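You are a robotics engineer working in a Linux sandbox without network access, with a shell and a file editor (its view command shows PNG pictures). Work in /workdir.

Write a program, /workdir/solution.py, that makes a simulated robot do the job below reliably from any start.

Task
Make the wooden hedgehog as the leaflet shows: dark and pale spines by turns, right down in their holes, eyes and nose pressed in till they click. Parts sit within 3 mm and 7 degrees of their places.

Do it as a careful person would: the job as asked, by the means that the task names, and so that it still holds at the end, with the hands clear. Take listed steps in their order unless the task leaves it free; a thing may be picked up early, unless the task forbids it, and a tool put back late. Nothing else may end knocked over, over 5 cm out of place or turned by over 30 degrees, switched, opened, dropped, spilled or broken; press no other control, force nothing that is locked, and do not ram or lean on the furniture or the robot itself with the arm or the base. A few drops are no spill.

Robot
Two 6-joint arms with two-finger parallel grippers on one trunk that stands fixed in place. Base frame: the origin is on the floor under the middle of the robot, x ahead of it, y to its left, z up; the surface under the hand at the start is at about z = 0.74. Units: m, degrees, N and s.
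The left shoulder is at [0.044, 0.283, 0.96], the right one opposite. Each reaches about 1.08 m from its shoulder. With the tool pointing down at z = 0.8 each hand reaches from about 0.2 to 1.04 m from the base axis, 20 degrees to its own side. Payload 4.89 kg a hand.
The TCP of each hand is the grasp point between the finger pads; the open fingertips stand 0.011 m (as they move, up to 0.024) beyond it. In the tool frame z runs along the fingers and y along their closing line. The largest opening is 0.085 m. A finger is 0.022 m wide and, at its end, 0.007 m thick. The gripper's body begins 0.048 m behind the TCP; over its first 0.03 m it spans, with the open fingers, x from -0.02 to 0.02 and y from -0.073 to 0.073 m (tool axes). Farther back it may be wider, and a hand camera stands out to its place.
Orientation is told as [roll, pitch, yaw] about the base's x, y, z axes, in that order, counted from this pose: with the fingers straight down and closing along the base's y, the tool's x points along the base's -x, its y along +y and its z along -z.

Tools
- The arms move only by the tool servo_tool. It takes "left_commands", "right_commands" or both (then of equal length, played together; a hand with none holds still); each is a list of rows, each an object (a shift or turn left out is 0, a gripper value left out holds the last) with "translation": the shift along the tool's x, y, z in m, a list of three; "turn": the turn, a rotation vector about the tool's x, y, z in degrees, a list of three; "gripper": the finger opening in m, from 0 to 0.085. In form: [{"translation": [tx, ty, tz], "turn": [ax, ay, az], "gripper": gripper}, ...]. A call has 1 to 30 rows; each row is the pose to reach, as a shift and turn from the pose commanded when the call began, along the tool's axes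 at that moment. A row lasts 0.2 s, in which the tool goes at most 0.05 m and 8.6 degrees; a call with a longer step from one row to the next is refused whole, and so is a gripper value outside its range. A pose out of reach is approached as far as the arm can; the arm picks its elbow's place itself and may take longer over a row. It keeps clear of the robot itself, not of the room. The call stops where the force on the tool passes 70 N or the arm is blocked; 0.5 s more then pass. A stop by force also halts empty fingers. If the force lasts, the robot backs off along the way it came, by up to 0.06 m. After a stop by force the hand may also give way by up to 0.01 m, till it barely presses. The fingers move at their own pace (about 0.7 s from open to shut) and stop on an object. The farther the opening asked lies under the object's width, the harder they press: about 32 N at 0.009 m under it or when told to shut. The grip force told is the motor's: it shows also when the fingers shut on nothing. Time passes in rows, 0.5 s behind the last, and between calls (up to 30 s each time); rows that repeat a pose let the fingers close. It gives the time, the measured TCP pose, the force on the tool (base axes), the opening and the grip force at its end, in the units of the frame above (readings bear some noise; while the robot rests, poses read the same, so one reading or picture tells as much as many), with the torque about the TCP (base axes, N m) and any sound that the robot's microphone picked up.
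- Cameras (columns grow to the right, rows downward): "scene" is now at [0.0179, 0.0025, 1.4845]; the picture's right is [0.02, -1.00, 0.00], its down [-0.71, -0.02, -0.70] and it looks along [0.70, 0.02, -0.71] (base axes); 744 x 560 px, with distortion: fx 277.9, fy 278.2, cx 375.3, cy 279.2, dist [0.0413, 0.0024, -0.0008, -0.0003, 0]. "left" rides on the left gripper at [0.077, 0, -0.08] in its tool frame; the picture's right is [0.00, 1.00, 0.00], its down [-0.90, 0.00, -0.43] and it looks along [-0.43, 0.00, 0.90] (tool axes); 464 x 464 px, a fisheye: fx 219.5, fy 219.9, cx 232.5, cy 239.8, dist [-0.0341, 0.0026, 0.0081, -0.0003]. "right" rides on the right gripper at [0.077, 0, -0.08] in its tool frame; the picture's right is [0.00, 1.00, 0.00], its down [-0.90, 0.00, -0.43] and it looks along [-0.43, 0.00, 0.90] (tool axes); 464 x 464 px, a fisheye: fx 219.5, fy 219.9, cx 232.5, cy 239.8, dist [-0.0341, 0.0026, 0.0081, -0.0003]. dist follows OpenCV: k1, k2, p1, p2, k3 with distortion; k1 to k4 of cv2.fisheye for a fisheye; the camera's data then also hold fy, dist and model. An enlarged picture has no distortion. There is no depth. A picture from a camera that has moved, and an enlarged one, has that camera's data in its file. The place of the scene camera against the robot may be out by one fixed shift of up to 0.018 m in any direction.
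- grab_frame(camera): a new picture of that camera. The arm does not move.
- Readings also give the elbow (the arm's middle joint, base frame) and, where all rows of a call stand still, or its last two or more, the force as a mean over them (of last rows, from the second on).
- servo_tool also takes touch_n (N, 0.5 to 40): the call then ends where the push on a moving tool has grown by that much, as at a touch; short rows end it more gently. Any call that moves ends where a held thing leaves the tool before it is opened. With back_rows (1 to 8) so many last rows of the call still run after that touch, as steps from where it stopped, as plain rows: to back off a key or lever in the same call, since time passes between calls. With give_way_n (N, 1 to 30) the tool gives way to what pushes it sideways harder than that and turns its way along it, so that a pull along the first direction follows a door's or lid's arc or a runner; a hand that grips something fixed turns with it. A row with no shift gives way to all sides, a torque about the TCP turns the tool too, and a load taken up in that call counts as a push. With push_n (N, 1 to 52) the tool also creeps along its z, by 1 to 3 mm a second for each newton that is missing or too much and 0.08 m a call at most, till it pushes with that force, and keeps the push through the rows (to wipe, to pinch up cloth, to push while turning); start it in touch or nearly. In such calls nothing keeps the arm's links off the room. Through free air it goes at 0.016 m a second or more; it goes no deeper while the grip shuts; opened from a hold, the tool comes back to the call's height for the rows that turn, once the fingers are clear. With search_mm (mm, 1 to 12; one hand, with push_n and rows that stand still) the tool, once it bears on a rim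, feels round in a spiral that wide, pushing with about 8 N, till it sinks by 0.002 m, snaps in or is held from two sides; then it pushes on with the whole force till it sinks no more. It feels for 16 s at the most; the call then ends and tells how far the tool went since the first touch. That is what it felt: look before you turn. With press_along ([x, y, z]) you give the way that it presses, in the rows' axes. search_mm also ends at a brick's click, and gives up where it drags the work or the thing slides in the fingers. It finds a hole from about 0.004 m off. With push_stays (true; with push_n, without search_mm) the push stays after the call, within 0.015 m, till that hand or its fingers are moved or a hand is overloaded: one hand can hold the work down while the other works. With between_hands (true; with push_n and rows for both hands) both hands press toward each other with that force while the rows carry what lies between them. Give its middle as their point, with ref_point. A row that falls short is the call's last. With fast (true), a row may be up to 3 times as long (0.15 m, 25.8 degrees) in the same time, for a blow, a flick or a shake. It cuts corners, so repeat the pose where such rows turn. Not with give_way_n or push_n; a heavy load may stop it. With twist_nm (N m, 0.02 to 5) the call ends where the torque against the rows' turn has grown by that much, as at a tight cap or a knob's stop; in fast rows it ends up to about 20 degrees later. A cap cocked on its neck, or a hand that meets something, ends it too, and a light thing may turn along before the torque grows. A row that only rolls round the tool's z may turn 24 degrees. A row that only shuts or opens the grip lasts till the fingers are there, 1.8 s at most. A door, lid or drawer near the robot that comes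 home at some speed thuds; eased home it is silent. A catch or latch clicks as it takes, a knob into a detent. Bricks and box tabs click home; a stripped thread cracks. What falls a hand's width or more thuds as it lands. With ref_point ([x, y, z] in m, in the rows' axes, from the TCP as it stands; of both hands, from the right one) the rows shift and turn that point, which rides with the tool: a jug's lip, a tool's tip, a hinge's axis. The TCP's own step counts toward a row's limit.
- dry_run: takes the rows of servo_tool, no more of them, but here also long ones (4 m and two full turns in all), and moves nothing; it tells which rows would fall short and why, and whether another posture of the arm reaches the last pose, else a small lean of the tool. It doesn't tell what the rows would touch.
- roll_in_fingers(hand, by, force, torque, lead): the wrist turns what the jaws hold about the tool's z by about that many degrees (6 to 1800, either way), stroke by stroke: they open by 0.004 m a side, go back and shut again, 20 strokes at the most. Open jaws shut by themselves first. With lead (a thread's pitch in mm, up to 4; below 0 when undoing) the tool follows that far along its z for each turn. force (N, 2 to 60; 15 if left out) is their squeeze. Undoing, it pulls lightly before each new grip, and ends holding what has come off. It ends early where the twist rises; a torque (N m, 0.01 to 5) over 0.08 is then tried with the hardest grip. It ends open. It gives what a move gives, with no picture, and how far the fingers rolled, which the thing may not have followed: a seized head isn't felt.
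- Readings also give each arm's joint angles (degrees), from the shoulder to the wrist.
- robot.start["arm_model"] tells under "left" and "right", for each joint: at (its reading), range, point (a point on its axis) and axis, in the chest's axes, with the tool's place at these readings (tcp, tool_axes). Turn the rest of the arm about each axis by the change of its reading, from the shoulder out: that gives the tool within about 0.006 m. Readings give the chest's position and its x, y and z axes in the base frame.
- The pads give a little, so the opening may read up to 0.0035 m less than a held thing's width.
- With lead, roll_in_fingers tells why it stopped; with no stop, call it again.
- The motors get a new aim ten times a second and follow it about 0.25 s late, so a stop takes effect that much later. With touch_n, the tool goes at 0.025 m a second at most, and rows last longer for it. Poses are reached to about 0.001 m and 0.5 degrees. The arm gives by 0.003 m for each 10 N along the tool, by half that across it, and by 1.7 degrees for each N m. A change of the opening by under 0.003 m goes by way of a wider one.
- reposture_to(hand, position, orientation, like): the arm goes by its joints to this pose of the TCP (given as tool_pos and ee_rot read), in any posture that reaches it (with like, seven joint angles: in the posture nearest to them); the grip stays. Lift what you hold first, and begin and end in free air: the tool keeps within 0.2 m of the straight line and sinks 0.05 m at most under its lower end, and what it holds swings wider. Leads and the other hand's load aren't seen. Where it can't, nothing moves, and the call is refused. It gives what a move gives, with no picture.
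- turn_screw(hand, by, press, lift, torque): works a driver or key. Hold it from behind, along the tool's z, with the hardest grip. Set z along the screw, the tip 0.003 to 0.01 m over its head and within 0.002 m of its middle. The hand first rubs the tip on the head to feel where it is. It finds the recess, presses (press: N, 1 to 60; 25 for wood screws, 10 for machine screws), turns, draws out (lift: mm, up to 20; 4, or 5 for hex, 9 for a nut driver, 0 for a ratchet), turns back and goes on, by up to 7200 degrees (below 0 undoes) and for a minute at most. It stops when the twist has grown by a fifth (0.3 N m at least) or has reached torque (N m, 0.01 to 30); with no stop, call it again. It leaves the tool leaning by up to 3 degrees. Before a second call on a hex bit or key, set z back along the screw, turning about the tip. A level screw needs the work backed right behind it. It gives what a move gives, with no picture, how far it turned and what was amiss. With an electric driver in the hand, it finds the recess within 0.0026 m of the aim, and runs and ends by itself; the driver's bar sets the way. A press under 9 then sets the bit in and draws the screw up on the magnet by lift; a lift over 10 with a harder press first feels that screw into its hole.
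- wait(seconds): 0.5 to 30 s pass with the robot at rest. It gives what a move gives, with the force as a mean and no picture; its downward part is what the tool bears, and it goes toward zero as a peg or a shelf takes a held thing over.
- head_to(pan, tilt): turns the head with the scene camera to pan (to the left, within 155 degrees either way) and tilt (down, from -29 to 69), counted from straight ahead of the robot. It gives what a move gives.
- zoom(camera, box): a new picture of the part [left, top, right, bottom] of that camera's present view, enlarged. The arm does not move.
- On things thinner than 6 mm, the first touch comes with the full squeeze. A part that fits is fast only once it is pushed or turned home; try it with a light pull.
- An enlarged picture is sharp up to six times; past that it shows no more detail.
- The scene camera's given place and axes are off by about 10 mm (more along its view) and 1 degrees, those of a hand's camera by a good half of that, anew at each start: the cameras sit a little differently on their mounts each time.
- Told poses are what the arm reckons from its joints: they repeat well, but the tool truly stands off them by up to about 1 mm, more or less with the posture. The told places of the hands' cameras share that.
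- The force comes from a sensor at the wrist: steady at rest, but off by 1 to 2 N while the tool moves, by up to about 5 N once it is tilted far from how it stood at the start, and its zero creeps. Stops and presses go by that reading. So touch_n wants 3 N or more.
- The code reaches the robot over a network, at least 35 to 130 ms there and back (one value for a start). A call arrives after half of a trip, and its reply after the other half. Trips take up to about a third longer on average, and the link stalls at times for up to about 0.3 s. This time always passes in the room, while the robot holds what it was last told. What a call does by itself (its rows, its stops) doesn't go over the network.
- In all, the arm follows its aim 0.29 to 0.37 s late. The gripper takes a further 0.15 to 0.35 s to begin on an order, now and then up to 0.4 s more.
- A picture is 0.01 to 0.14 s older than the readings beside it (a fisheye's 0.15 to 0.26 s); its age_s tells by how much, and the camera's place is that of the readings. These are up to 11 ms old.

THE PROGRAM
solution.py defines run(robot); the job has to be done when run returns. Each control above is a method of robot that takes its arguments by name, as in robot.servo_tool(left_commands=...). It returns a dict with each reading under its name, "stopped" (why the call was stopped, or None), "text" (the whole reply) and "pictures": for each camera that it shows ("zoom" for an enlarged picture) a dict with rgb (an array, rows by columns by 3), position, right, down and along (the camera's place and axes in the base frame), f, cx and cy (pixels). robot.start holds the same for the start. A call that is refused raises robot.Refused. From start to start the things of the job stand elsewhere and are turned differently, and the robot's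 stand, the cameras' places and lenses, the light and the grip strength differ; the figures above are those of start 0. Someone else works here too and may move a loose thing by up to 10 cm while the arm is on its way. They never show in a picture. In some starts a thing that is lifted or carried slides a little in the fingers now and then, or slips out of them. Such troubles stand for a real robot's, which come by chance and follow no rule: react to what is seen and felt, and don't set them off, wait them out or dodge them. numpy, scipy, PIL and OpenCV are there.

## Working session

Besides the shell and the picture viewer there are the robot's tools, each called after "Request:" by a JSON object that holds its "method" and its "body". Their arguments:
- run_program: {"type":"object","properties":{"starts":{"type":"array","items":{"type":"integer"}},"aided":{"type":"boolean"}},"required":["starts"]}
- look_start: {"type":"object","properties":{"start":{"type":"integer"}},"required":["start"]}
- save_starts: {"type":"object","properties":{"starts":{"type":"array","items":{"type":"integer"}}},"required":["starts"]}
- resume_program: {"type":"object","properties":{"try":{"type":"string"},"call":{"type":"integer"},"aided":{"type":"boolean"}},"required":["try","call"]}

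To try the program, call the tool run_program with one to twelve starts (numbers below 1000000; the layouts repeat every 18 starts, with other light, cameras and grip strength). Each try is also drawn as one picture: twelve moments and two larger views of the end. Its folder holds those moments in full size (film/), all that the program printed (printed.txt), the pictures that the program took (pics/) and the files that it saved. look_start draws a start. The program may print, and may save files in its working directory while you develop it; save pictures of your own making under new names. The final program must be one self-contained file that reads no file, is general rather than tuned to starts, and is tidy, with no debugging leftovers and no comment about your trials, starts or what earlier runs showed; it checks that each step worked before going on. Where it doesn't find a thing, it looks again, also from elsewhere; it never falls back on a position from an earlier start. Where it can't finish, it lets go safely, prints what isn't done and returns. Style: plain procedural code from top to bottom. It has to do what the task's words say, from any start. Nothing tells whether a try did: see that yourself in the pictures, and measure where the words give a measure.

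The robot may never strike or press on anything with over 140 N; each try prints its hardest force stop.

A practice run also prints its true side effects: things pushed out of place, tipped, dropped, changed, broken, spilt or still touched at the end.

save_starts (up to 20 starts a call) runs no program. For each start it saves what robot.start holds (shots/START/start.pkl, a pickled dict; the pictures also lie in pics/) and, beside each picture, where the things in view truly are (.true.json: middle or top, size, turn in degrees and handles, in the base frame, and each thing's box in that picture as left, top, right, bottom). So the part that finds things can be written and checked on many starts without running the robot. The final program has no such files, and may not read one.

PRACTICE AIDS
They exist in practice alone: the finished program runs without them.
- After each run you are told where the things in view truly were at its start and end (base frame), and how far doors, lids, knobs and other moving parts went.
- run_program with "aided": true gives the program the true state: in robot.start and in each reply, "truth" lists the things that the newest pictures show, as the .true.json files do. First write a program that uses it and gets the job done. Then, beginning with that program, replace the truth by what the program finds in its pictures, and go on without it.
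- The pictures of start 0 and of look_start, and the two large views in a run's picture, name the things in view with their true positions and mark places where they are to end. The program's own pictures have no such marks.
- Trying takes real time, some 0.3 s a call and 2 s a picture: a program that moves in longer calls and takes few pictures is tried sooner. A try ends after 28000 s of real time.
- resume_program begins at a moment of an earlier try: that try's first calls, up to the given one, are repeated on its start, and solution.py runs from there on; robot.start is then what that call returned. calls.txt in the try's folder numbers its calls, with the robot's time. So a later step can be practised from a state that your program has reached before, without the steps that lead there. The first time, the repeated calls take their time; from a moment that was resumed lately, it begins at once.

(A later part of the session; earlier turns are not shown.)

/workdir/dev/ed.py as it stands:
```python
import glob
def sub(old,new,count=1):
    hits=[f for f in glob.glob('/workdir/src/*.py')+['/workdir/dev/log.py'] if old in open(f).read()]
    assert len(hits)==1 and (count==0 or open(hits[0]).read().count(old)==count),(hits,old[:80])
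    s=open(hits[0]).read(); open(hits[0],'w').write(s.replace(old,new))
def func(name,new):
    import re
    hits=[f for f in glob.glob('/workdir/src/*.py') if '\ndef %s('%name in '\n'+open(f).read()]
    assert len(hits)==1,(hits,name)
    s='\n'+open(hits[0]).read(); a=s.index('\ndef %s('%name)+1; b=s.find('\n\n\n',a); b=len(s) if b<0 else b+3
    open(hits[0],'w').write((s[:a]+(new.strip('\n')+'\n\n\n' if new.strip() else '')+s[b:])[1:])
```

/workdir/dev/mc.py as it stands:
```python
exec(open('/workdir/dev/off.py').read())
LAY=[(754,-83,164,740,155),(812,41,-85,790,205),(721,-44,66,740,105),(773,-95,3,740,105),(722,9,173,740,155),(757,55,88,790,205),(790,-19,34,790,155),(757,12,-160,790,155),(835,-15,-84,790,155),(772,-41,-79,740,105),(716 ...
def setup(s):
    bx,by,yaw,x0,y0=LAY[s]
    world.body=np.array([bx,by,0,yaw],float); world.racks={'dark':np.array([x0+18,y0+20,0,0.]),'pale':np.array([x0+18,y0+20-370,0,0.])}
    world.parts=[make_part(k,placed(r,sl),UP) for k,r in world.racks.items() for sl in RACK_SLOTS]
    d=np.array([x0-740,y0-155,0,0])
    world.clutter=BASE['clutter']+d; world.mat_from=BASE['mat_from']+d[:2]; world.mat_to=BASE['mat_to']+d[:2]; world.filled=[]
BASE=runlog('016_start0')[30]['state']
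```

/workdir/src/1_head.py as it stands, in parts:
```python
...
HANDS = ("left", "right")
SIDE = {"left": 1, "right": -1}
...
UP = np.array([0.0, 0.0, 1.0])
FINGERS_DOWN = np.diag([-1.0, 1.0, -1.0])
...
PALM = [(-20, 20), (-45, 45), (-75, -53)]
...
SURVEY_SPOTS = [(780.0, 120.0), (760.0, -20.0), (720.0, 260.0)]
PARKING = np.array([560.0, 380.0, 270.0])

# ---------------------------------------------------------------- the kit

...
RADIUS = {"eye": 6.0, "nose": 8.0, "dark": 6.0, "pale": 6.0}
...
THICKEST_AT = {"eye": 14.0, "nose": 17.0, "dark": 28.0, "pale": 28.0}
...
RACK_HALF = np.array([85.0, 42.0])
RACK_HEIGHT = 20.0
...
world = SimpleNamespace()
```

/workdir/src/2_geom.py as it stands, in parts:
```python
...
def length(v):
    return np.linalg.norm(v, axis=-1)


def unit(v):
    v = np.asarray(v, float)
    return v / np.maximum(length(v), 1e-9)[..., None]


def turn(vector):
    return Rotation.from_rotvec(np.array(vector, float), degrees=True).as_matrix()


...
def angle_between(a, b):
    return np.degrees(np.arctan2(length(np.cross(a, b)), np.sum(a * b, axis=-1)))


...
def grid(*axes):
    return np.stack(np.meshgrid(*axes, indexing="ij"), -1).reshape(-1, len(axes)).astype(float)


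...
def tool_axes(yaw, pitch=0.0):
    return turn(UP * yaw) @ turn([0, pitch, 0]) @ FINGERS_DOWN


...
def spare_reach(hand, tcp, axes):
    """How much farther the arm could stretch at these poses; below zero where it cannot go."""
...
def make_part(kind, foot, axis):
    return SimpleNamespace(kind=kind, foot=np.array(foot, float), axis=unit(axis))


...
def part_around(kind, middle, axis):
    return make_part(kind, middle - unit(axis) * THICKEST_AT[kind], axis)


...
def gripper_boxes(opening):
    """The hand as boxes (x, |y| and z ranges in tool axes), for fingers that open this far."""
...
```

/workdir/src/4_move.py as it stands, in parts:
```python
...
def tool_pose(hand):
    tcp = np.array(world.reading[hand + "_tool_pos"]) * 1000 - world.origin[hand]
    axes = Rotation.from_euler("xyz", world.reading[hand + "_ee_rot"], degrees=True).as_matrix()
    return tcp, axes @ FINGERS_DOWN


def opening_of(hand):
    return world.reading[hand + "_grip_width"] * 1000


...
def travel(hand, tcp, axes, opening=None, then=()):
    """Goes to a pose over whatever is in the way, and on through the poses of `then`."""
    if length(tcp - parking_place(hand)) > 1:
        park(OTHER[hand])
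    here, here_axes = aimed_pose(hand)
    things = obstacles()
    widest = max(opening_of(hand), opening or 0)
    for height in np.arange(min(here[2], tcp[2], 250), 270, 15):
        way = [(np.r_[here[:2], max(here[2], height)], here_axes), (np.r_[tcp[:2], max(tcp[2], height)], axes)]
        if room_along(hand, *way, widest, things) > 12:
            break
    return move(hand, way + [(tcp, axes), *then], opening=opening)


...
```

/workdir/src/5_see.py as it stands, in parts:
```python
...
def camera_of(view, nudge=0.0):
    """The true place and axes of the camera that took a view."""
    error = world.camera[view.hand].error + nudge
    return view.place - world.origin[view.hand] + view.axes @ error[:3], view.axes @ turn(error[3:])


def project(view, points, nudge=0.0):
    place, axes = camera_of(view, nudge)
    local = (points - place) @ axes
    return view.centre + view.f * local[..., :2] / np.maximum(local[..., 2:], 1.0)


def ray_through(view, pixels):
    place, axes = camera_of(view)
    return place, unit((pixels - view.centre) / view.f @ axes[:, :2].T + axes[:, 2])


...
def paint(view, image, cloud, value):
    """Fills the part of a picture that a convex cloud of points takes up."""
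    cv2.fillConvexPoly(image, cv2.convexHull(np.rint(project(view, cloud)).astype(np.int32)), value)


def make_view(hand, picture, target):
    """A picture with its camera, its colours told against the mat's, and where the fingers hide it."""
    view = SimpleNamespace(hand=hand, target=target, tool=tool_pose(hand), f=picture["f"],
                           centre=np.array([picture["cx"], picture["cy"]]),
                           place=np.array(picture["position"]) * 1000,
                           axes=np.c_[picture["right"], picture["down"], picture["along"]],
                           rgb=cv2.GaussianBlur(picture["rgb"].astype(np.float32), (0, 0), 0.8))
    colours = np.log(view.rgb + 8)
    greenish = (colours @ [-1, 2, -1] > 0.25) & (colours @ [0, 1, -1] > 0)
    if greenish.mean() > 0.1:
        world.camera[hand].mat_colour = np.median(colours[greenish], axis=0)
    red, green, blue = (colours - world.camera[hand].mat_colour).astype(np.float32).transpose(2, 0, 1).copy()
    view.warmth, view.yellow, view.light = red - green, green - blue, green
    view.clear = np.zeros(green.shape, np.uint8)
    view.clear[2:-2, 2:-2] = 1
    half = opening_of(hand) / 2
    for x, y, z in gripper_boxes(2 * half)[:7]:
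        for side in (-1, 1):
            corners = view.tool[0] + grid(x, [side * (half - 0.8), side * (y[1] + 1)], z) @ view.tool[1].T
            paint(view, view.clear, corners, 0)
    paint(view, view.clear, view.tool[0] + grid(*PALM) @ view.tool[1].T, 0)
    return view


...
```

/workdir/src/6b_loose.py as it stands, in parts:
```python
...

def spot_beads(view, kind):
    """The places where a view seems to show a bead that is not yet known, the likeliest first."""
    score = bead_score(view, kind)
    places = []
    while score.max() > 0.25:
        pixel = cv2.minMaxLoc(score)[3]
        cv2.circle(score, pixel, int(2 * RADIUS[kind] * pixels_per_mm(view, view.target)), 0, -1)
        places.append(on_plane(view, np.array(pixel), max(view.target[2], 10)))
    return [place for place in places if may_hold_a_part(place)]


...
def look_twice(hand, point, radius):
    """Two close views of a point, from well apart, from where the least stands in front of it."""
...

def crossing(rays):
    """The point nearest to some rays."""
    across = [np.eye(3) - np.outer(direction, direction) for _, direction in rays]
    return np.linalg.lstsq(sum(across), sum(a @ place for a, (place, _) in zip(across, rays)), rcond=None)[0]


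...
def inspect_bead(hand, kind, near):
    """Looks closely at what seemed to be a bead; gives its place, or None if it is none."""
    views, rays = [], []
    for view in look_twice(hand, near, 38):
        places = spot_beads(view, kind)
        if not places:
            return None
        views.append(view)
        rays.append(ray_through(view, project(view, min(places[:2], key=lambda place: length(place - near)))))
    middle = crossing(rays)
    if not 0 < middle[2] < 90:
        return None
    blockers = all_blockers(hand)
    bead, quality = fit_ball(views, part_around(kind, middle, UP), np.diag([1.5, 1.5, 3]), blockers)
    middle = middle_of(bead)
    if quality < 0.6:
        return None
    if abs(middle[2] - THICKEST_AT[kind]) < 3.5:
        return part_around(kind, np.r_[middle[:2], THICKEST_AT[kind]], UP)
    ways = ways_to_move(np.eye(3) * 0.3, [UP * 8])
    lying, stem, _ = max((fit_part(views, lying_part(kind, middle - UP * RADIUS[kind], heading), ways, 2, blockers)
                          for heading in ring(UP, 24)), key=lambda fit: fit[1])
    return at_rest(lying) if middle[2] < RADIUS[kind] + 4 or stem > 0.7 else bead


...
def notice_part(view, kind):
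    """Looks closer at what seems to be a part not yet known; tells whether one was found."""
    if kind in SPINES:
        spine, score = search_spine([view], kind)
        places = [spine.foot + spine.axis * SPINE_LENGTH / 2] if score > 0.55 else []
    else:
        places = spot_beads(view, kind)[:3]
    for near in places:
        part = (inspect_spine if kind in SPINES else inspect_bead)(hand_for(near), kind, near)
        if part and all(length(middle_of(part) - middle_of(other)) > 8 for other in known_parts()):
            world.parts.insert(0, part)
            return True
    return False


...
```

```bash
cd /workdir && cat > /tmp/e.py <<'EOF'
exec(open('/workdir/dev/ed.py').read())
sub('def spot_beads(view, kind):','def spot_beads(view, kind, least):')
sub('while score.max() > 0.25:','while score.max() > least:')
sub('places = spot_beads(view, kind)[:3]','places = spot_beads(view, kind, 0.42)[:3]')
func('crossing','''
def crossing(first, second):
    """The point where two rays pass each other, and by how much they miss."""
    ranges = np.linalg.lstsq(np.c_[first[1], -second[1]], second[0] - first[0], rcond=None)[0]
    a, b = (place + direction * far for (place, direction), far in zip((first, second), ranges))
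    return (a + b) / 2, length(a - b)


def floor_under(point):
    """The height of the mat or rack under a point."""
    within = [(abs((point - rack[:3]) @ turn(UP * rack[3]))[:2] < RACK_HALF).all() for rack in world.racks.values()]
    return RACK_HEIGHT * any(within)
''')
sub('''    views, rays = [], []
    for view in look_twice(hand, near, 38):
        places = spot_beads(view, kind)
        if not places:
            return None
        views.append(view)
        rays.append(ray_through(view, project(view, min(places[:2], key=lambda place: length(place - near)))))
    middle = crossing(rays)
    if not 0 < middle[2] < 90:
        return None
''','''    views, rays = [], []
    for view in look_twice(hand, near, 38):
        views.append(view)
        rays.append([ray_through(view, project(view, place)) for place in spot_beads(view, kind, 0.3)[:3]])
        if not rays[-1]:
            return None
    middle, miss = min((crossing(*pair) for pair in product(*rays)), key=lambda met: met[1] + length(met[0] - near) / 10)
    if miss > 5 or not floor_under(middle) < middle[2] < 90:
        return None
''')
sub('''    if abs(middle[2] - THICKEST_AT[kind]) < 3.5:
        return part_around(kind, np.r_[middle[:2], THICKEST_AT[kind]], UP)
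''','''    floor = floor_under(middle)
    if abs(middle[2] - floor - THICKEST_AT[kind]) < 3.5:
        return make_part(kind, np.r_[middle[:2], floor], UP)
''')
sub('if middle[2] < RADIUS[kind] + 4 or','if middle[2] < floor + RADIUS[kind] + 4.5 or')
EOF
python3 /tmp/e.py; awk '$1>=246 && $1<=640' runs/018_start13/log.txt | grep -v -E "plan_drag|find_body|drag_body -|fingers" | uniq -w 25 | cut -c1-165
```

```text
 247   move right [855.3 -43.0 64.4] R[0.0 -0.1 10.0] off [0.5 0.4 7.1] 0.10 F [-3.4 -0.6 12.3] w 0.00  
 248  press_home -> True
 248  >fill_hole 3
 248   >drag_body (left,left,left,left,left,left,left,ahead) (.,.,.)
 275    fit_body (v46) -> ([829.2 -107.1 0.8 248.4],0.67) [831.0 -107.0 30.0 -111.0 0.0]
 278    move right [856.6 -38.1 53.3] R[-0.2 0.0 -111.6] off [0.1 -0.2 0.0] 0.21 F [-0.6 0.1 -0.2] w 26.00  
 285    move right [740.1 -66.6 53.8] R[0.3 0.2 -41.0] off [-0.1 0.0 0.5] 0.38 F [0.3 3.7 3.1] w 15.60  
 292    fit_body (v47) -> ([794.5 -113.7 -0.1 319.7],0.99) [796.0 -113.0 30.0 -40.0 0.0]
 292   >drag_body (ahead,right,right,right,right,right,right,right) (.,.,.)
 318    fit_body (v48) -> ([795.1 -114.5 0.6 319.7],0.65) [796.0 -113.0 30.0 -40.0 0.0]
 320    move right [738.4 -67.0 53.3] R[-0.1 0.2 -40.1] off [0.1 -0.6 0.0] 0.28 F [-0.8 0.1 0.3] w 25.60  
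 323    move right [729.2 -58.7 53.4] R[-0.1 0.0 -40.1] off [0.0 -0.0 0.1] 0.22 F [1.3 -1.7 1.6] w 15.60  heard: pop
 329    fit_body (v49) -> ([785.5 -106.1 0.1 320.3],0.99) [787.0 -106.0 30.0 -39.0 0.0]
 329   >drag_body (ahead,ahead,ahead,ahead,ahead,ahead,ahead,ahead) (.,.,.)
 354    fit_body (v50) -> ([785.7 -106.9 0.8 320.3],0.66) [787.0 -106.0 30.0 -39.0 0.0]
 357    move right [728.3 -59.5 53.5] R[-0.0 -0.2 -39.8] off [-0.2 -0.2 0.2] 0.21 F [-0.3 -0.1 0.4] w 25.60  
 364    move right [654.9 1.7 53.6] R[0.0 -0.3 -39.8] off [0.3 -0.3 0.3] 0.31 F [0.7 -1.2 0.1] w 15.20  
 370    fit_body (v51) -> ([713.7 -43.0 0.0 322.0],0.98) [715.0 -43.0 30.0 -38.0 0.0]
 370   >drag_body (right,right,right,right,right,right,right,right) (.,.,.)
 401    fit_body (v52) -> ([716.4 -43.8 0.2 321.9],0.66) [715.0 -43.0 30.0 -38.0 0.0]
 403    move left [658.3 2.6 53.7] R[0.1 0.3 -37.9] off [0.5 0.5 0.4] 0.36 F [0.3 1.8 0.5] w 26.00  
 414    move left [818.0 8.2 54.0] R[-0.2 0.0 -138.3] off [0.3 0.6 0.7] 0.36 F [-1.3 3.7 3.6] w 15.20  
 423    fit_body (v53) -> ([761.2 -37.1 -0.5 217.0],0.97) [759.0 -37.0 30.0 -143.0 0.0]
 423   >drag_body (right,right,right,right,right,right,right,right) (.,.,.)
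 442    fit_body (v54) -> ([758.3 -36.5 0.8 217.2],0.98) [759.0 -37.0 30.0 -143.0 0.0]
 444    move right [817.6 8.8 53.4] R[-0.1 0.1 37.1] off [0.0 0.3 0.1] 0.18 F [-1.1 -0.3 0.3] w 26.00  
 454    move right [797.1 -137.5 53.8] R[0.0 -0.1 -52.7] off [-0.1 0.2 0.5] 0.24 F [-0.7 0.6 0.2] w 15.60  
 461    fit_body (v55) -> ([740.5 -89.1 -0.2 139.7],0.97) [742.0 -89.0 30.0 140.0 0.0]
 461   >drag_body (right,right,right,right,back,back,back,back) (.,.,.)
 481    fit_body (v56) -> ([740.5 -89.5 0.7 139.7],0.98) [742.0 -89.0 30.0 140.0 0.0]
 483    move right [797.6 -137.7 53.3] R[-0.1 0.1 -40.2] off [0.4 -0.1 0.0] 0.18 F [-0.5 -0.1 0.0] w 26.00  
 488    move right [735.2 -172.9 53.5] R[0.1 0.0 -80.3] off [0.0 0.1 0.2] 0.11 F [0.8 -0.2 -0.1] w 15.60  
 496    fit_body (v57) -> ([716.2 -101.3 0.0 104.2],0.98) [717.0 -100.0 30.0 104.0 0.0]
 496   >drag_body (back,back,back,back,right,right,back,back) (.,.,.)
 510    fit_body (v58) -> ([716.0 -101.3 0.8 104.3],0.99) [717.0 -100.0 30.0 104.0 0.0]
 512    move right [734.4 -173.4 53.6] R[-0.3 -0.2 -75.5] off [0.1 0.0 0.3] 0.42 F [-0.5 0.1 0.3] w 26.00  
 517    move right [722.4 -127.4 53.7] R[-0.2 0.3 -75.5] off [-0.1 -0.5 0.4] 0.44 F [-0.5 -2.2 -0.4] w 15.60  
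 524    fit_body (v59) -> ([703.9 -55.2 0.0 103.4],0.99) [705.0 -55.0 30.0 104.0 0.0]
 524   >drag_body (right,right,back,back,back,left,left,left) (.,.,.)
 530    fit_body (v60) -> ([703.6 -55.6 0.9 103.5],0.99) [705.0 -55.0 30.0 104.0 0.0]
 532    move right [720.8 -127.7 53.7] R[-0.1 0.1 -76.6] off [-0.1 0.2 0.4] 0.15 F [-1.0 0.1 -0.3] w 26.00  
 536    move right [684.9 -130.3 54.2] R[0.2 0.1 -96.7] off [0.2 -0.2 0.9] 0.24 F [2.8 -0.8 2.9] w 15.60  
 544    fit_body (v61) -> ([694.2 -57.2 0.3 81.7],0.97) [696.0 -56.0 30.0 82.0 0.0]
 544   >drag_body (left,back,back,back,left,left,left,left) (.,.,.)
 549    fit_body (v62) -> ([695.2 -56.4 0.3 81.6],0.67) [696.0 -56.0 30.0 82.0 0.0]
 552    move right [684.4 -129.9 53.5] R[0.1 -0.1 81.8] off [-0.0 0.1 0.2] 0.21 F [-1.0 0.2 0.5] w 26.40  
 554    move right [702.5 -131.4 53.5] R[-0.1 -0.1 91.6] off [-0.1 -0.3 0.2] 0.19 F [-0.7 0.4 0.4] w 15.60  
 562    fit_body (v63) -> ([701.3 -57.5 0.2 89.5],0.98) [703.0 -57.0 30.0 90.0 0.0]
 562   >drag_body (back,back,left,left,left,left,left,left) (.,.,.)
 589    fit_body (v64) -> ([702.3 -56.9 0.3 89.4],0.70) [703.0 -57.0 30.0 90.0 0.0]
 591    move right [701.4 -131.1 53.7] R[-0.0 -0.2 89.3] off [-0.1 0.2 0.4] 0.21 F [-0.4 0.3 0.1] w 26.40  
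 594    move right [701.5 -108.1 53.9] R[-0.1 0.4 89.3] off [-0.2 -0.8 0.6] 0.48 F [-0.8 -2.0 -0.6] w 15.60  
 602    fit_body (v65) -> ([701.2 -33.9 0.2 89.4],0.98) [702.0 -33.0 30.0 90.0 0.0]
 602   >drag_body (left,left,left,left,left,left) (.,.,.)
 629    fit_body (v66) -> ([700.5 -33.6 0.8 89.4],0.99) [702.0 -33.0 30.0 90.0 0.0]
 631    move right [699.8 -108.3 53.7] R[-0.1 0.1 -90.3] off [0.0 -0.3 0.4] 0.30 F [-0.6 0.0 -0.4] w 25.60  
 638    move right [791.0 -57.1 53.5] R[0.0 0.0 -30.5] off [0.3 -0.4 0.2] 0.08 F [-0.7 -1.0 -0.5] w 15.60  
```

```bash
cd /workdir && for r in 018_start13 018_start12 018_start6 018_start4; do echo $r; awk '/>press_home/{p=1; printf "%s: ",$3} p&&/ move /{s=$0; sub(/.*off /,"",s); printf "%s ;",s} /press_home ->/{p=0; print $NF}' runs/$r/log.txt | cut -c1-200; grep -c pop runs/$r/log.txt; awk '/>check_work/{p++} p==1&&/standing_out/{printf "%s ",$NF} END{print ""}' runs/$r/log.txt;  awk '/>insert/{n=0} /look_at_load/{n++} /insert ->/{printf "%d ",n} END{print "tries"}' runs/$r/log.txt; done
```

```text
018_start13
0: [0.7 0.3 3.8] 0.25 F [-2.3 -0.9 7.1] w 0.00  heard: snap ;True
1: [0.1 -0.4 5.3] 0.21 F [-1.9 1.2 9.1] w 0.00  heard: snap ;True
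2: [0.2 0.2 3.4] 0.22 F [-1.6 0.1 5.5] w 0.00   ;[0.5 0.4 7.1] 0.10 F [-3.4 -0.6 12.3] w 0.00   ;True
2: [-0.0 -0.0 3.7] 0.30 F [-2.5 -0.5 7.4] w 0.00   ;[0.4 0.1 7.5] 0.41 F [-2.9 -1.0 12.9] w 0.00   ;True
1
-0.73 -0.85 -1.62 0.54 -0.40 0.07 0.08 0.79 0.63 0.96 0.12 0.08 0.29 0.61 0.47 
1 1 1 1 1 1 1 2 1 1 1 1 1 4 1 tries
018_start12
0: [0.5 0.1 4.1] 0.10 F [-1.7 0.9 8.6] w 0.00  heard: snap ;True
2: [0.5 0.1 3.0] 0.30 F [-1.7 -0.7 6.2] w 0.00  heard: snap ;True
2: [0.3 -0.4 3.2] 0.10 F [-1.6 -0.3 5.9] w 0.00   ;[0.5 -0.2 7.0] 0.14 F [-2.6 -1.3 13.0] w 0.00   ;True
0
-1.17 -2.00 -0.06 -0.50 -0.67 -1.22 0.10 -0.10 0.28 -0.20 -0.43 -0.26 0.13 -0.20 
1 1 2 1 2 1 4 4 1 7 1 1 3 1 tries
018_start6
0: [0.2 -0.4 4.0] 0.20 F [-1.5 1.1 8.2] w 0.00  heard: snap ;True
1: [0.1 -0.3 4.0] 0.14 F [-1.6 1.2 8.2] w 0.00  heard: snap ;True
2: [0.2 0.5 3.6] 0.14 F [-2.7 -0.7 8.2] w 0.00  heard: snap ;True
2: [0.4 0.3 3.6] 0.10 F [-2.2 -1.1 8.4] w 0.00   ;[0.5 0.3 7.4] 0.17 F [-4.4 -1.7 14.4] w 0.00   ;True
2: [0.2 0.3 3.7] 0.25 F [-2.0 -1.3 8.3] w 0.00   ;[0.4 0.3 7.6] 0.25 F [-4.7 -1.8 16.3] w 0.00   ;True
2: [-0.5 0.0 3.8] 0.17 F [-2.0 0.5 7.9] w 0.00   ;[-0.2 -0.1 7.6] 0.22 F [-3.3 1.3 14.6] w 0.00   ;True
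0
-1.90 -1.74 -2.47 -0.18 -0.94 -0.61 -1.11 -0.19 0.20 0.61 -0.52 -0.14 -0.75 0.75 0.21 
1 1 1 1 1 1 1 2 1 2 1 1 1 2 1 tries
018_start4
0: [-0.3 -0.5 4.5] 0.44 F [-1.8 1.1 8.3] w 0.00  heard: snap ;True
1: [0.6 -0.4 4.1] 0.32 F [0.3 0.4 7.5] w 0.00  heard: snap ;True
2: [0.5 -0.0 3.5] 0.10 F [-1.4 -0.2 5.5] w 0.00  heard: snap ;True
2: [0.1 -0.2 3.6] 0.24 F [-1.8 -0.6 7.9] w 0.00   ;[0.2 -0.1 7.5] 0.35 F [-2.0 -1.4 13.7] w 0.00   ;True
0
-0.99 -1.98 -1.64 0.26 -0.34 0.06 -0.42 0.47 0.42 0.67 -0.11 -0.08 0.10 0.38 0.34 
1 1 1 1 4 2 1 4 1 1 1 1 1 2 2 tries
```

```bash
cd /workdir && grep -E "heard" runs/018_start13/log.txt | cut -c1-170; python3 - <<'EOF'
import re
L=open('/workdir/runs/018_start12/log.txt').read().split('>insert')
for seg in L:
    seg=seg.split('insert ->')[0]
    if seg.count('look_at_load')==7: print('\n'.join(l[:175] for l in seg.split('\n') if 'look_at_load' not in l))
EOF
```

```text
 179   move right [856.0 -76.5 70.4] R[-0.1 -0.2 -5.1] off [0.7 0.3 3.8] 0.25 F [-2.3 -0.9 7.1] w 0.00  heard: snap
 212   move left [830.3 -65.9 70.7] R[-0.1 -10.0 -24.8] off [0.1 -0.4 5.3] 0.21 F [-1.9 1.2 9.1] w 0.00  heard: snap
 234    move right [857.8 -37.1 53.4] R[0.1 1.5 70.1] off [-0.1 -0.3 -1.4] 0.19 F [-0.5 -0.5 -1.6] w 15.60  heard: snap
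 323    move right [729.2 -58.7 53.4] R[-0.1 0.0 -40.1] off [0.0 -0.0 0.1] 0.22 F [1.3 -1.7 1.6] w 15.60  heard: pop
 404    fingers 0 -> 15.20 F [-0.1 0.8 2.9] 22.50 heard: snap
 left 10
 760    fit_body (v139) -> ([724.0 33.6 -0.5 156.6],0.90) [723.0 32.0 30.0 156.0 0.0]
 762     fit_part (v140) (dark[660.3 20.3 92.9][-18.8 -9.0],0.78,0.60) by [-0.4 0.2 0.2] ERR [-0.0 -0.3 0.4] tilt 21/21
 762    fit_body (v141) -> ([723.7 33.7 -0.3 156.5],0.89) [723.0 32.0 30.0 156.0 0.0]
 765    move left [654.2 19.1 94.0] R[5.2 -21.2 8.0] off [-1.1 -0.7 4.5] 0.34 F [-5.6 0.3 8.3] w 11.60  
 769    fit_body (v142) -> ([724.2 33.4 -0.5 156.6],0.92) [723.0 32.0 30.0 156.0 0.0]
 770     fit_part (v143) (dark[659.5 20.2 93.2][-19.5 -8.8],0.70,0.62) by [-0.4 0.1 0.3] ERR [-0.9 -0.4 0.7] tilt 22/21
 770    fit_body (v144) -> ([723.8 33.8 -0.3 156.6],0.91) [723.0 32.0 30.0 156.0 0.0]
 774    move left [654.6 19.0 93.7] R[5.2 -21.5 8.1] off [-1.1 -1.0 4.5] 0.08 F [-5.8 0.1 8.2] w 11.60  
 777    fit_body (v145) -> ([724.1 33.5 -0.5 156.7],0.93) [723.0 32.0 30.0 156.0 0.0]
 779     fit_part (v146) (dark[661.2 22.1 91.5][-17.6 -6.4],0.89,0.86) by [0.7 0.4 -1.6] ERR [1.1 1.9 -0.8] tilt 19/20
 779    fit_body (v147) -> ([724.1 33.8 -0.3 156.6],0.90) [723.0 32.0 30.0 156.0 0.0]
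 782    move left [653.8 17.3 93.1] R[7.4 -23.8 7.9] off [-1.2 -0.5 3.1] 0.16 F [-4.9 0.5 7.0] w 11.60  
 786    fit_body (v148) -> ([724.4 33.5 -0.7 156.6],0.93) [723.0 32.0 30.0 156.0 0.0]
 787     fit_part (v149) (dark[661.4 20.5 92.1][-18.8 -8.5],0.90,0.86) by [0.4 0.6 -0.2] ERR [2.1 3.0 -0.3] tilt 21/23
 787    fit_body (v150) -> ([724.1 33.9 -0.0 156.5],0.90) [723.0 32.0 30.0 156.0 0.0]
 790    move left [651.3 16.7 91.7] R[6.7 -24.9 8.8] off [-0.1 -0.3 2.4] 0.33 F [-1.2 1.6 4.2] w 11.60  
 794    fit_body (v151) -> ([724.2 33.4 -0.6 156.6],0.88) [723.0 32.0 30.0 156.0 0.0]
 796     fit_part (v152) (dark[660.8 20.3 91.7][-18.8 -8.8],0.90,0.87) by [0.5 0.1 -0.8] ERR [3.5 2.7 -0.8] tilt 21/23
 796    fit_body (v153) -> ([724.0 33.8 -0.4 156.5],0.91) [723.0 32.0 30.0 156.0 0.0]
 799    move left [653.3 16.8 93.2] R[7.9 -24.9 6.3] off [-0.4 -0.8 2.4] 0.44 F [-3.8 2.6 5.7] w 11.60  
 803    fit_body (v154) -> ([724.3 33.6 -0.6 156.6],0.88) [723.0 32.0 30.0 156.0 0.0]
 804     fit_part (v155) (dark[660.9 20.2 92.4][-19.3 -8.6],0.90,0.89) by [0.2 -0.2 -0.1] ERR [3.5 2.7 -1.1] tilt 21/24
 804    fit_body (v156) -> ([724.1 33.6 -0.3 156.5],0.89) [723.0 32.0 30.0 156.0 0.0]
 808    move left [648.3 16.8 90.8] R[8.3 -25.1 4.0] off [-0.4 -0.7 1.7] 0.06 F [-1.2 1.1 3.9] w 11.60  
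 809    move left [648.7 16.5 89.6] R[8.2 -25.2 4.0] off [-4.1 -2.8 11.9] 0.14 F [-1.0 1.3 0.2] w 11.60 stopped in row 4 (left hand): the force on the tool changed  
 810    move left [649.5 17.4 89.2] R[8.1 -25.2 4.1] off [-3.9 -2.2 13.4] 0.19 F [-0.9 0.0 1.4] w 11.60 stopped in row 4 (left hand): the force on the tool changed  
 812    move left [649.2 17.4 89.0] R[8.2 -25.1 4.0] off [-4.9 -2.5 15.0] 0.13 F [-0.3 0.3 1.8] w 11.60 stopped in row 4 (left hand): the force on the tool changed  
 816    fit_body (v157) -> ([724.4 33.7 -0.6 156.6],0.88) [723.0 32.0 30.0 156.0 0.0]
 817     fit_part (v158) (dark[659.4 20.9 94.7][-14.9 -9.6],0.88,0.94) by [-3.0 0.8 1.9] ERR [3.8 3.2 -0.5] tilt 18/21
 817    fit_body (v159) -> ([724.4 34.1 -0.3 156.5],0.90) [723.0 32.0 30.0 156.0 0.0]
 821    move left [650.5 18.0 87.7] R[6.6 -30.1 5.3] off [-0.1 -0.1 1.4] 0.31 F [0.3 0.8 3.5] w 11.60  
 822    move left [655.0 20.0 77.1] R[6.7 -30.2 5.3] off [0.3 0.0 2.3] 0.45 F [-0.2 2.1 5.8] w 11.60  
 824    fingers 16.54 -> 16.50 F [-0.4 1.5 0.6] 0.10 
 826   
```

```bash
cd /workdir && cat > dev/ins.py <<'EOF'
import re,sys,glob,numpy as np
from scipy.spatial.transform import Rotation
V=lambda s:np.array([float(x) for x in s.split()])
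for r in sorted(glob.glob('/workdir/runs/%s*/log.txt'%sys.argv[1])):
    print(r.split('/')[-2])
    for seg in open(r).read().split('>insert')[1:]:
        seg=seg.split('insert ->')[0]; head=seg.split('\n')[0].split()
        m=re.search(r'fit_part .*?\]\[.*?\],([\d.]+),([\d.]+)\) by \[(.*?)\] ERR \[(.*?)\] tilt (\S+).*?fit_body \S+ -> \(\[(.*?)\],\S+ \[(.*?)\].*?move \w+ \[.*?\] R\[(.*?)\] off \[(.*?)\] \S+ F \[(.*?)\] w (\S+)',seg,re.S)
        if not m or int(head[1])<3: continue
        R=Rotation.from_euler('xyz',V(m[8]),degrees=True).as_matrix()@np.diag([-1,1,-1])
        eb=(V(m[6])[:3]-V(m[7])[:3]+[0,0,29.8])@R; ep=V(m[4])@R; f=lambda v:' '.join('%4.1f'%x for x in v)
        print(head[0][0],'%2s'%head[1],'n',seg.count('look_at_load'),'part',f(ep),'body',f(eb),'rel',f(ep-eb),'by',f(V(m[3])@R),m[5],'F',f(V(m[10])@R),m[11][:4])
EOF
python3 dev/ins.py 018
```

```text
018_start12
r  3 n 2 part  1.1 -0.2 -1.0 body  0.3 -0.1 -0.2 rel  0.9 -0.1 -0.8 by  0.5 -0.3 -1.0 13/13 F  1.8  0.4 -7.9 11.6
l  4 n 1 part -0.6 -0.9 -0.5 body -0.5  0.7  0.9 rel -0.1 -1.6 -1.4 by  0.3 -0.1 -1.1 19/16 F -0.0 -0.8  0.2 11.6
l  5 n 2 part -1.3 -1.1 -2.8 body -1.3  0.3 -0.1 rel -0.0 -1.4 -2.7 by  0.9  0.2 -3.2 22/18 F -0.3  0.4 -11.8 11.6
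l  6 n 1 part -0.3  1.3  4.3 body  0.2  1.7  0.1 rel -0.5 -0.4  4.2 by -2.2  0.2  4.2 4/3 F -1.0 -0.0 -1.8 11.9
r  7 n 4 part  0.4 -0.2 -1.1 body  0.1 -0.2  0.0 rel  0.3  0.1 -1.1 by  0.2  0.0 -0.7 16/17 F  4.6  0.0 -9.5 11.6
l  8 n 4 part  0.3  0.1 -4.1 body  0.3  1.7 -0.5 rel -0.0 -1.6 -3.6 by  2.0 -0.2 -3.7 13/18 F -1.1  0.1 -2.3 11.9
r  9 n 1 part  0.5 -0.1 -1.4 body -0.3 -0.8  0.0 rel  0.8  0.6 -1.4 by -0.1 -0.6 -1.3 15/15 F  0.8  0.1 -0.3 11.6
l 10 n 7 part -0.1 -0.3 -0.4 body -0.7  1.5  0.9 rel  0.6 -1.8 -1.4 by  0.3  0.3 -0.3 21/21 F  2.1  2.0 -9.6 11.6
l 11 n 1 part  0.7  0.1 -1.4 body  0.0  2.3 -0.3 rel  0.7 -2.2 -1.0 by  0.4  0.7 -0.4 21/22 F -0.2  0.5 -0.7 11.9
l 12 n 1 part -0.6  1.9  0.8 body -0.4  1.2  0.0 rel -0.2  0.7  0.8 by -0.4  0.6  0.7 27/28 F  0.8  1.2 -1.3 11.6
r 13 n 3 part  0.8 -0.3  1.7 body -0.5 -0.8  0.5 rel  1.3  0.5  1.3 by -1.6  1.0  1.3 32/30 F  1.4  1.8 -5.4 11.9
r 14 n 1 part  0.6 -0.2 -0.5 body -1.1  0.4  0.6 rel  1.7 -0.6 -1.1 by -0.8  0.3 -0.8 31/32 F  2.0  0.5 -0.7 11.6
018_start13
r  3 n 1 part  1.9 -0.3 -0.6 body  0.6 -0.7 -0.5 rel  1.3  0.4 -0.1 by  0.3 -0.6 -0.5 11/11 F  1.5  0.0 -0.1 11.6
l  4 n 1 part -2.6 -0.6  1.6 body -2.6 -1.5  0.5 rel  0.0  0.8  1.1 by -0.4 -1.0  1.6 18/19 F -0.7  0.3 -0.1 12.0
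l  5 n 1 part -2.7 -1.3  0.7 body -2.1 -1.3  0.4 rel -0.6  0.0  0.3 by  0.4 -0.9  0.7 20/19 F -0.5 -0.4 -2.8 11.6
l  6 n 1 part -2.9  0.2  1.8 body -2.5  0.6  0.4 rel -0.4 -0.4  1.4 by -0.9 -0.8  1.3 1/2 F -0.1  1.0 -0.3 11.6
r  7 n 2 part  1.3 -0.9 -1.5 body -0.1 -0.9 -0.7 rel  1.5  0.0 -0.8 by  0.1  0.0 -1.3 16/16 F  2.0  0.3 -9.1 11.6
r  8 n 1 part -0.1  0.8 -1.0 body  0.5  0.8 -0.2 rel -0.6 -0.0 -0.7 by -0.5  0.8 -0.4 15/15 F  1.0 -0.3 -0.8 11.6
r  9 n 1 part  1.0 -1.4 -1.6 body -0.4 -1.3 -0.5 rel  1.4 -0.2 -1.1 by -0.1 -1.2 -1.1 15/15 F  1.9 -0.1  0.3 11.6
l 10 n 1 part -2.3 -0.1  2.1 body -2.2 -0.8  1.1 rel -0.1  0.7  1.0 by -0.3 -0.5  1.6 21/22 F -1.3  1.1 -0.4 11.6
l 11 n 1 part -1.3  0.7  1.2 body -1.0  0.6  1.2 rel -0.2  0.0 -0.0 by -0.4  0.8  1.8 21/21 F -0.6  0.8 -1.6 12.0
l 12 n 1 part -2.4  0.7  2.0 body -2.0  0.2  1.3 rel -0.3  0.5  0.6 by -0.4 -0.4  2.4 26/27 F -2.7  1.0 -0.6 11.6
r 13 n 4 part  1.0 -0.8 -1.9 body  0.2 -0.9 -0.8 rel  0.7  0.1 -1.1 by  0.1  0.3 -1.6 31/31 F  2.5  0.2 -8.5 12.0
r 14 n 1 part  1.0  0.8 -1.1 body  1.5  0.9  0.1 rel -0.5 -0.1 -1.2 by -0.2  1.0 -1.0 30/30 F  1.2  1.6  0.7 11.6
018_start4
r  3 n 1 part  0.2 -1.1 -1.1 body -0.4 -1.1 -0.4 rel  0.6  0.0 -0.7 by  0.0  0.5 -1.6 14/14 F -0.3 -0.2 -0.4 12.2
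r  4 n 4 part -0.7 -1.7 -0.7 body -0.3 -1.4 -0.3 rel -0.4 -0.4 -0.4 by -0.0 -0.2 -0.7 20/20 F  0.8  0.6 -9.3 12.2
l  5 n 2 part -0.0 -0.5  0.8 body -0.3 -0.6  0.4 rel  0.3  0.1  0.4 by -0.5 -0.3  1.0 17/17 F -0.2 -0.6 -4.8 11.5
l  6 n 1 part -0.4 -0.6  0.7 body  0.1 -0.3 -0.1 rel -0.5 -0.3  0.8 by -0.2  0.2  1.1 1/2 F  0.3 -0.1 -0.2 11.5
r  7 n 4 part -0.9 -1.1 -0.8 body -1.4 -1.1 -0.1 rel  0.6 -0.0 -0.8 by  0.3 -0.5 -0.3 16/17 F  2.2 -1.8 -9.6 11.5
r  8 n 1 part -0.4  0.2 -1.1 body -1.3  0.8 -0.1 rel  0.9 -0.6 -1.0 by  0.6  1.2 -0.7 15/15 F  1.3 -0.5  0.1 12.2
r  9 n 1 part  0.2 -0.3 -0.6 body -1.5 -0.5  0.0 rel  1.8  0.2 -0.6 by  0.1 -0.2 -0.7 15/15 F  1.5 -0.1 -0.4 11.5
l 10 n 1 part -0.2  0.4  0.3 body -0.7 -0.3  0.7 rel  0.5  0.7 -0.4 by -0.2 -0.3  0.7 20/21 F  0.3  0.5 -0.3 11.5
l 11 n 1 part -0.2 -0.5  0.1 body  0.3 -0.4 -0.2 rel -0.4 -0.1  0.3 by -0.4 -0.2  0.7 20/21 F -0.2  0.5 -0.1 12.2
l 12 n 1 part -0.3 -0.1  0.4 body -0.3 -0.1  0.2 rel  0.0  0.0  0.2 by -0.6  0.2  0.7 26/27 F  0.2  0.5 -0.6 11.5
r 13 n 2 part -0.3 -0.9  0.6 body -1.1 -1.0  1.1 rel  0.8  0.1 -0.5 by  0.1  0.0  0.3 30/30 F  2.9 -0.3 -9.2 12.2
r 14 n 2 part -0.1  0.5 -1.5 body -1.5  1.1  0.6 rel  1.4 -0.6 -2.1 by  0.1  1.4 -0.9 31/31 F  2.6 -2.2 -10.6 11.5
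018_start6
r  3 n 1 part  2.0  0.6 -1.0 body  1.8  0.5 -0.6 rel  0.1  0.1 -0.3 by  0.2  0.1 -0.6 12/12 F  2.1  1.1 -0.0 11.7
l  4 n 1 part -0.7  0.1  0.7 body -1.4 -0.2  0.6 rel  0.7  0.2  0.2 by -1.0 -0.1  0.6 18/18 F  1.6  0.5 -0.5 11.7
l  5 n 1 part -1.5  1.5  1.3 body -1.4  0.9  0.4 rel -0.2  0.6  0.9 by -0.3  1.1  1.6 18/18 F -0.5  0.8 -2.6 11.7
l  6 n 1 part -1.0  0.1  0.4 body -0.2 -0.3 -0.2 rel -0.9  0.4  0.6 by -0.2 -0.1  1.1 1/2 F  0.3 -0.0 -0.4 11.7
r  7 n 2 part  0.6  2.1 -1.1 body  0.2  1.7  0.1 rel  0.4  0.4 -1.3 by -0.4  0.8 -0.8 15/16 F  2.1  3.1 -9.0 11.7
r  8 n 1 part  0.6  0.7 -0.2 body  0.4  0.3 -0.6 rel  0.3  0.3  0.5 by  0.1  0.0 -0.3 16/17 F  0.7 -0.0  1.3 11.7
r  9 n 2 part  1.7  0.8 -1.0 body  0.4  0.9 -0.3 rel  1.3 -0.1 -0.7 by  0.2  0.3 -0.9 15/15 F  4.0 -0.1 -7.4 11.7
l 10 n 1 part -1.2 -0.2  1.0 body  0.2 -0.9 -0.1 rel -1.4  0.7  1.1 by -0.4  0.2  1.6 20/21 F  0.5  1.2 -2.6 12.0
l 11 n 1 part -0.8  0.5  1.3 body -1.7 -0.1  1.2 rel  0.8  0.6  0.0 by -0.6  0.2  1.6 21/22 F  0.7  0.4 -0.1 11.7
l 12 n 1 part -0.8 -0.6  0.9 body -1.3 -0.4  0.9 rel  0.5 -0.3 -0.0 by -0.8 -1.0  0.9 27/28 F  0.8  0.1  0.0 11.7
r 13 n 2 part  0.7  1.6 -1.8 body -1.2  1.2  0.4 rel  1.9  0.4 -2.3 by -0.6  0.2 -1.0 31/31 F  2.9  3.0 -8.5 12.0
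r 14 n 1 part  1.1  0.9 -1.2 body  0.3  1.0 -0.2 rel  0.8 -0.0 -0.9 by -0.2 -0.2 -0.9 30/31 F  2.5 -1.2  1.3 11.7
```

```bash
cd /workdir && cat > /tmp/e.py <<'EOF'
exec(open('/workdir/dev/ed.py').read())
sub('error = world.camera[view.hand].error + nudge','error = world.camera[view.hand].error + view.nudge + nudge')
sub('view = SimpleNamespace(hand=hand, target=target, tool=tool_pose(hand), f=picture["f"],','view = SimpleNamespace(hand=hand, target=target, nudge=np.zeros(6), f=picture["f"],')
sub('''    half = opening_of(hand) / 2
    for x, y, z in gripper_boxes(2 * half)[:7]:
        for side in (-1, 1):
            corners = view.tool[0] + grid(x, [side * (half - 0.8), side * (y[1] + 1)], z) @ view.tool[1].T
            paint(view, view.clear, corners, 0)
    paint(view, view.clear, view.tool[0] + grid(*PALM) @ view.tool[1].T, 0)
    return view
''','''    blot_out(view, hand)
    return view
''')
sub('''def make_view(hand, picture, target):
    """A picture''','''def blot_out(view, hand):
    """Marks where a hand's fingers and palm hide the view."""
    tcp, axes = tool_pose(hand)
    half = opening_of(hand) / 2
    paint(view, view.clear, tcp + grid(*PALM) @ axes.T, 0)
    for (x, y, z), side in product(gripper_boxes(2 * half)[:7], (-1, 1)):
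        paint(view, view.clear, tcp + grid(x, [side * (half - 0.8), side * (y[1] + 1)], z) @ axes.T, 0)


def make_view(hand, picture, target):
    """A picture''')
sub('PARKING = np.array([560.0, 380.0, 270.0])','PARKING = np.array([560.0, 380.0, 270.0])\nWATCH_POST = np.array([-50.0, 290.0, 235.0])  # from the body\nWATCH_YAW, WATCH_PITCH = -80.0, -40.0')
func('parking_place','''
def parking_pose(hand):
    """Where an idle hand waits: once the body is known, well beside it with the camera on it."""
    side = SIDE[hand]
    if world.calibrated == set(HANDS):
        tcp = world.body[:3] + WATCH_POST * [1, side, 1]
        tcp[1] = side * max(side * tcp[1], WATCH_POST[1])
        return tcp, tool_axes(WATCH_YAW * side, WATCH_PITCH)
    return PARKING * [1, side, 1], FINGERS_DOWN
''')
EOF
python3 /tmp/e.py; cat > /tmp/c.py <<'EOF'
exec(open('/workdir/dev/mc.py').read())
world.calibrated=set(HANDS)
for b in ((690,-100),(720,0),(830,70),(850,-110),(880,150)):
    world.body=np.array([*b,0,0.])
    for h in HANDS:
        t,R=parking_pose(h); cam=t+R@[77,0,-80]
        o=[]
        for z in (0,70,130):
            d=world.body[:3]+[0,0,z]-cam; l=unit(d)@R
            o.append('d%.0f el%.0f bear%.0f side%.0f'%(length(d),angle_between(d,-UP),np.degrees(np.arctan2(-l[0],l[2])),np.degrees(np.arcsin(l[1]))))
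        print(b,h,t,spare_reach(h,t,R).round(),o)
EOF
python3 /tmp/c.py
```

```text
(690, -100) left [640. 290. 235.] 332.0 ['d561 el64 bear24 side-2', 'd534 el71 bear31 side-2', 'd517 el77 bear37 side-2']
(690, -100) right [ 640. -390.  235.] 312.0 ['d474 el59 bear19 side0', 'd442 el66 bear26 side0', 'd421 el74 bear34 side0']
(720, 0) left [670. 290. 235.] 305.0 ['d474 el59 bear19 side-0', 'd442 el66 bear26 side-0', 'd421 el74 bear34 side-0']
(720, 0) right [ 670. -290.  235.] 305.0 ['d474 el59 bear19 side0', 'd442 el66 bear26 side0', 'd421 el74 bear34 side0']
(830, 70) left [780. 360. 235.] 193.0 ['d474 el59 bear19 side-0', 'd442 el66 bear26 side-0', 'd421 el74 bear34 side-0']
(830, 70) right [ 780. -290.  235.] 202.0 ['d534 el62 bear22 side1', 'd506 el70 bear30 side2', 'd488 el76 bear36 side2']
(850, -110) left [800. 290. 235.] 183.0 ['d570 el64 bear24 side-2', 'd543 el71 bear31 side-2', 'd527 el77 bear37 side-2']
(850, -110) right [ 800. -400.  235.] 166.0 ['d474 el59 bear19 side0', 'd442 el66 bear26 side0', 'd421 el74 bear34 side0']
(880, 150) left [830. 440. 235.] 128.0 ['d474 el59 bear19 side-0', 'd442 el66 bear26 side-0', 'd421 el74 bear34 side-0']
(880, 150) right [ 830. -290.  235.] 154.0 ['d606 el66 bear26 side3', 'd581 el72 bear32 side3', 'd565 el78 bear38 side3']
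```

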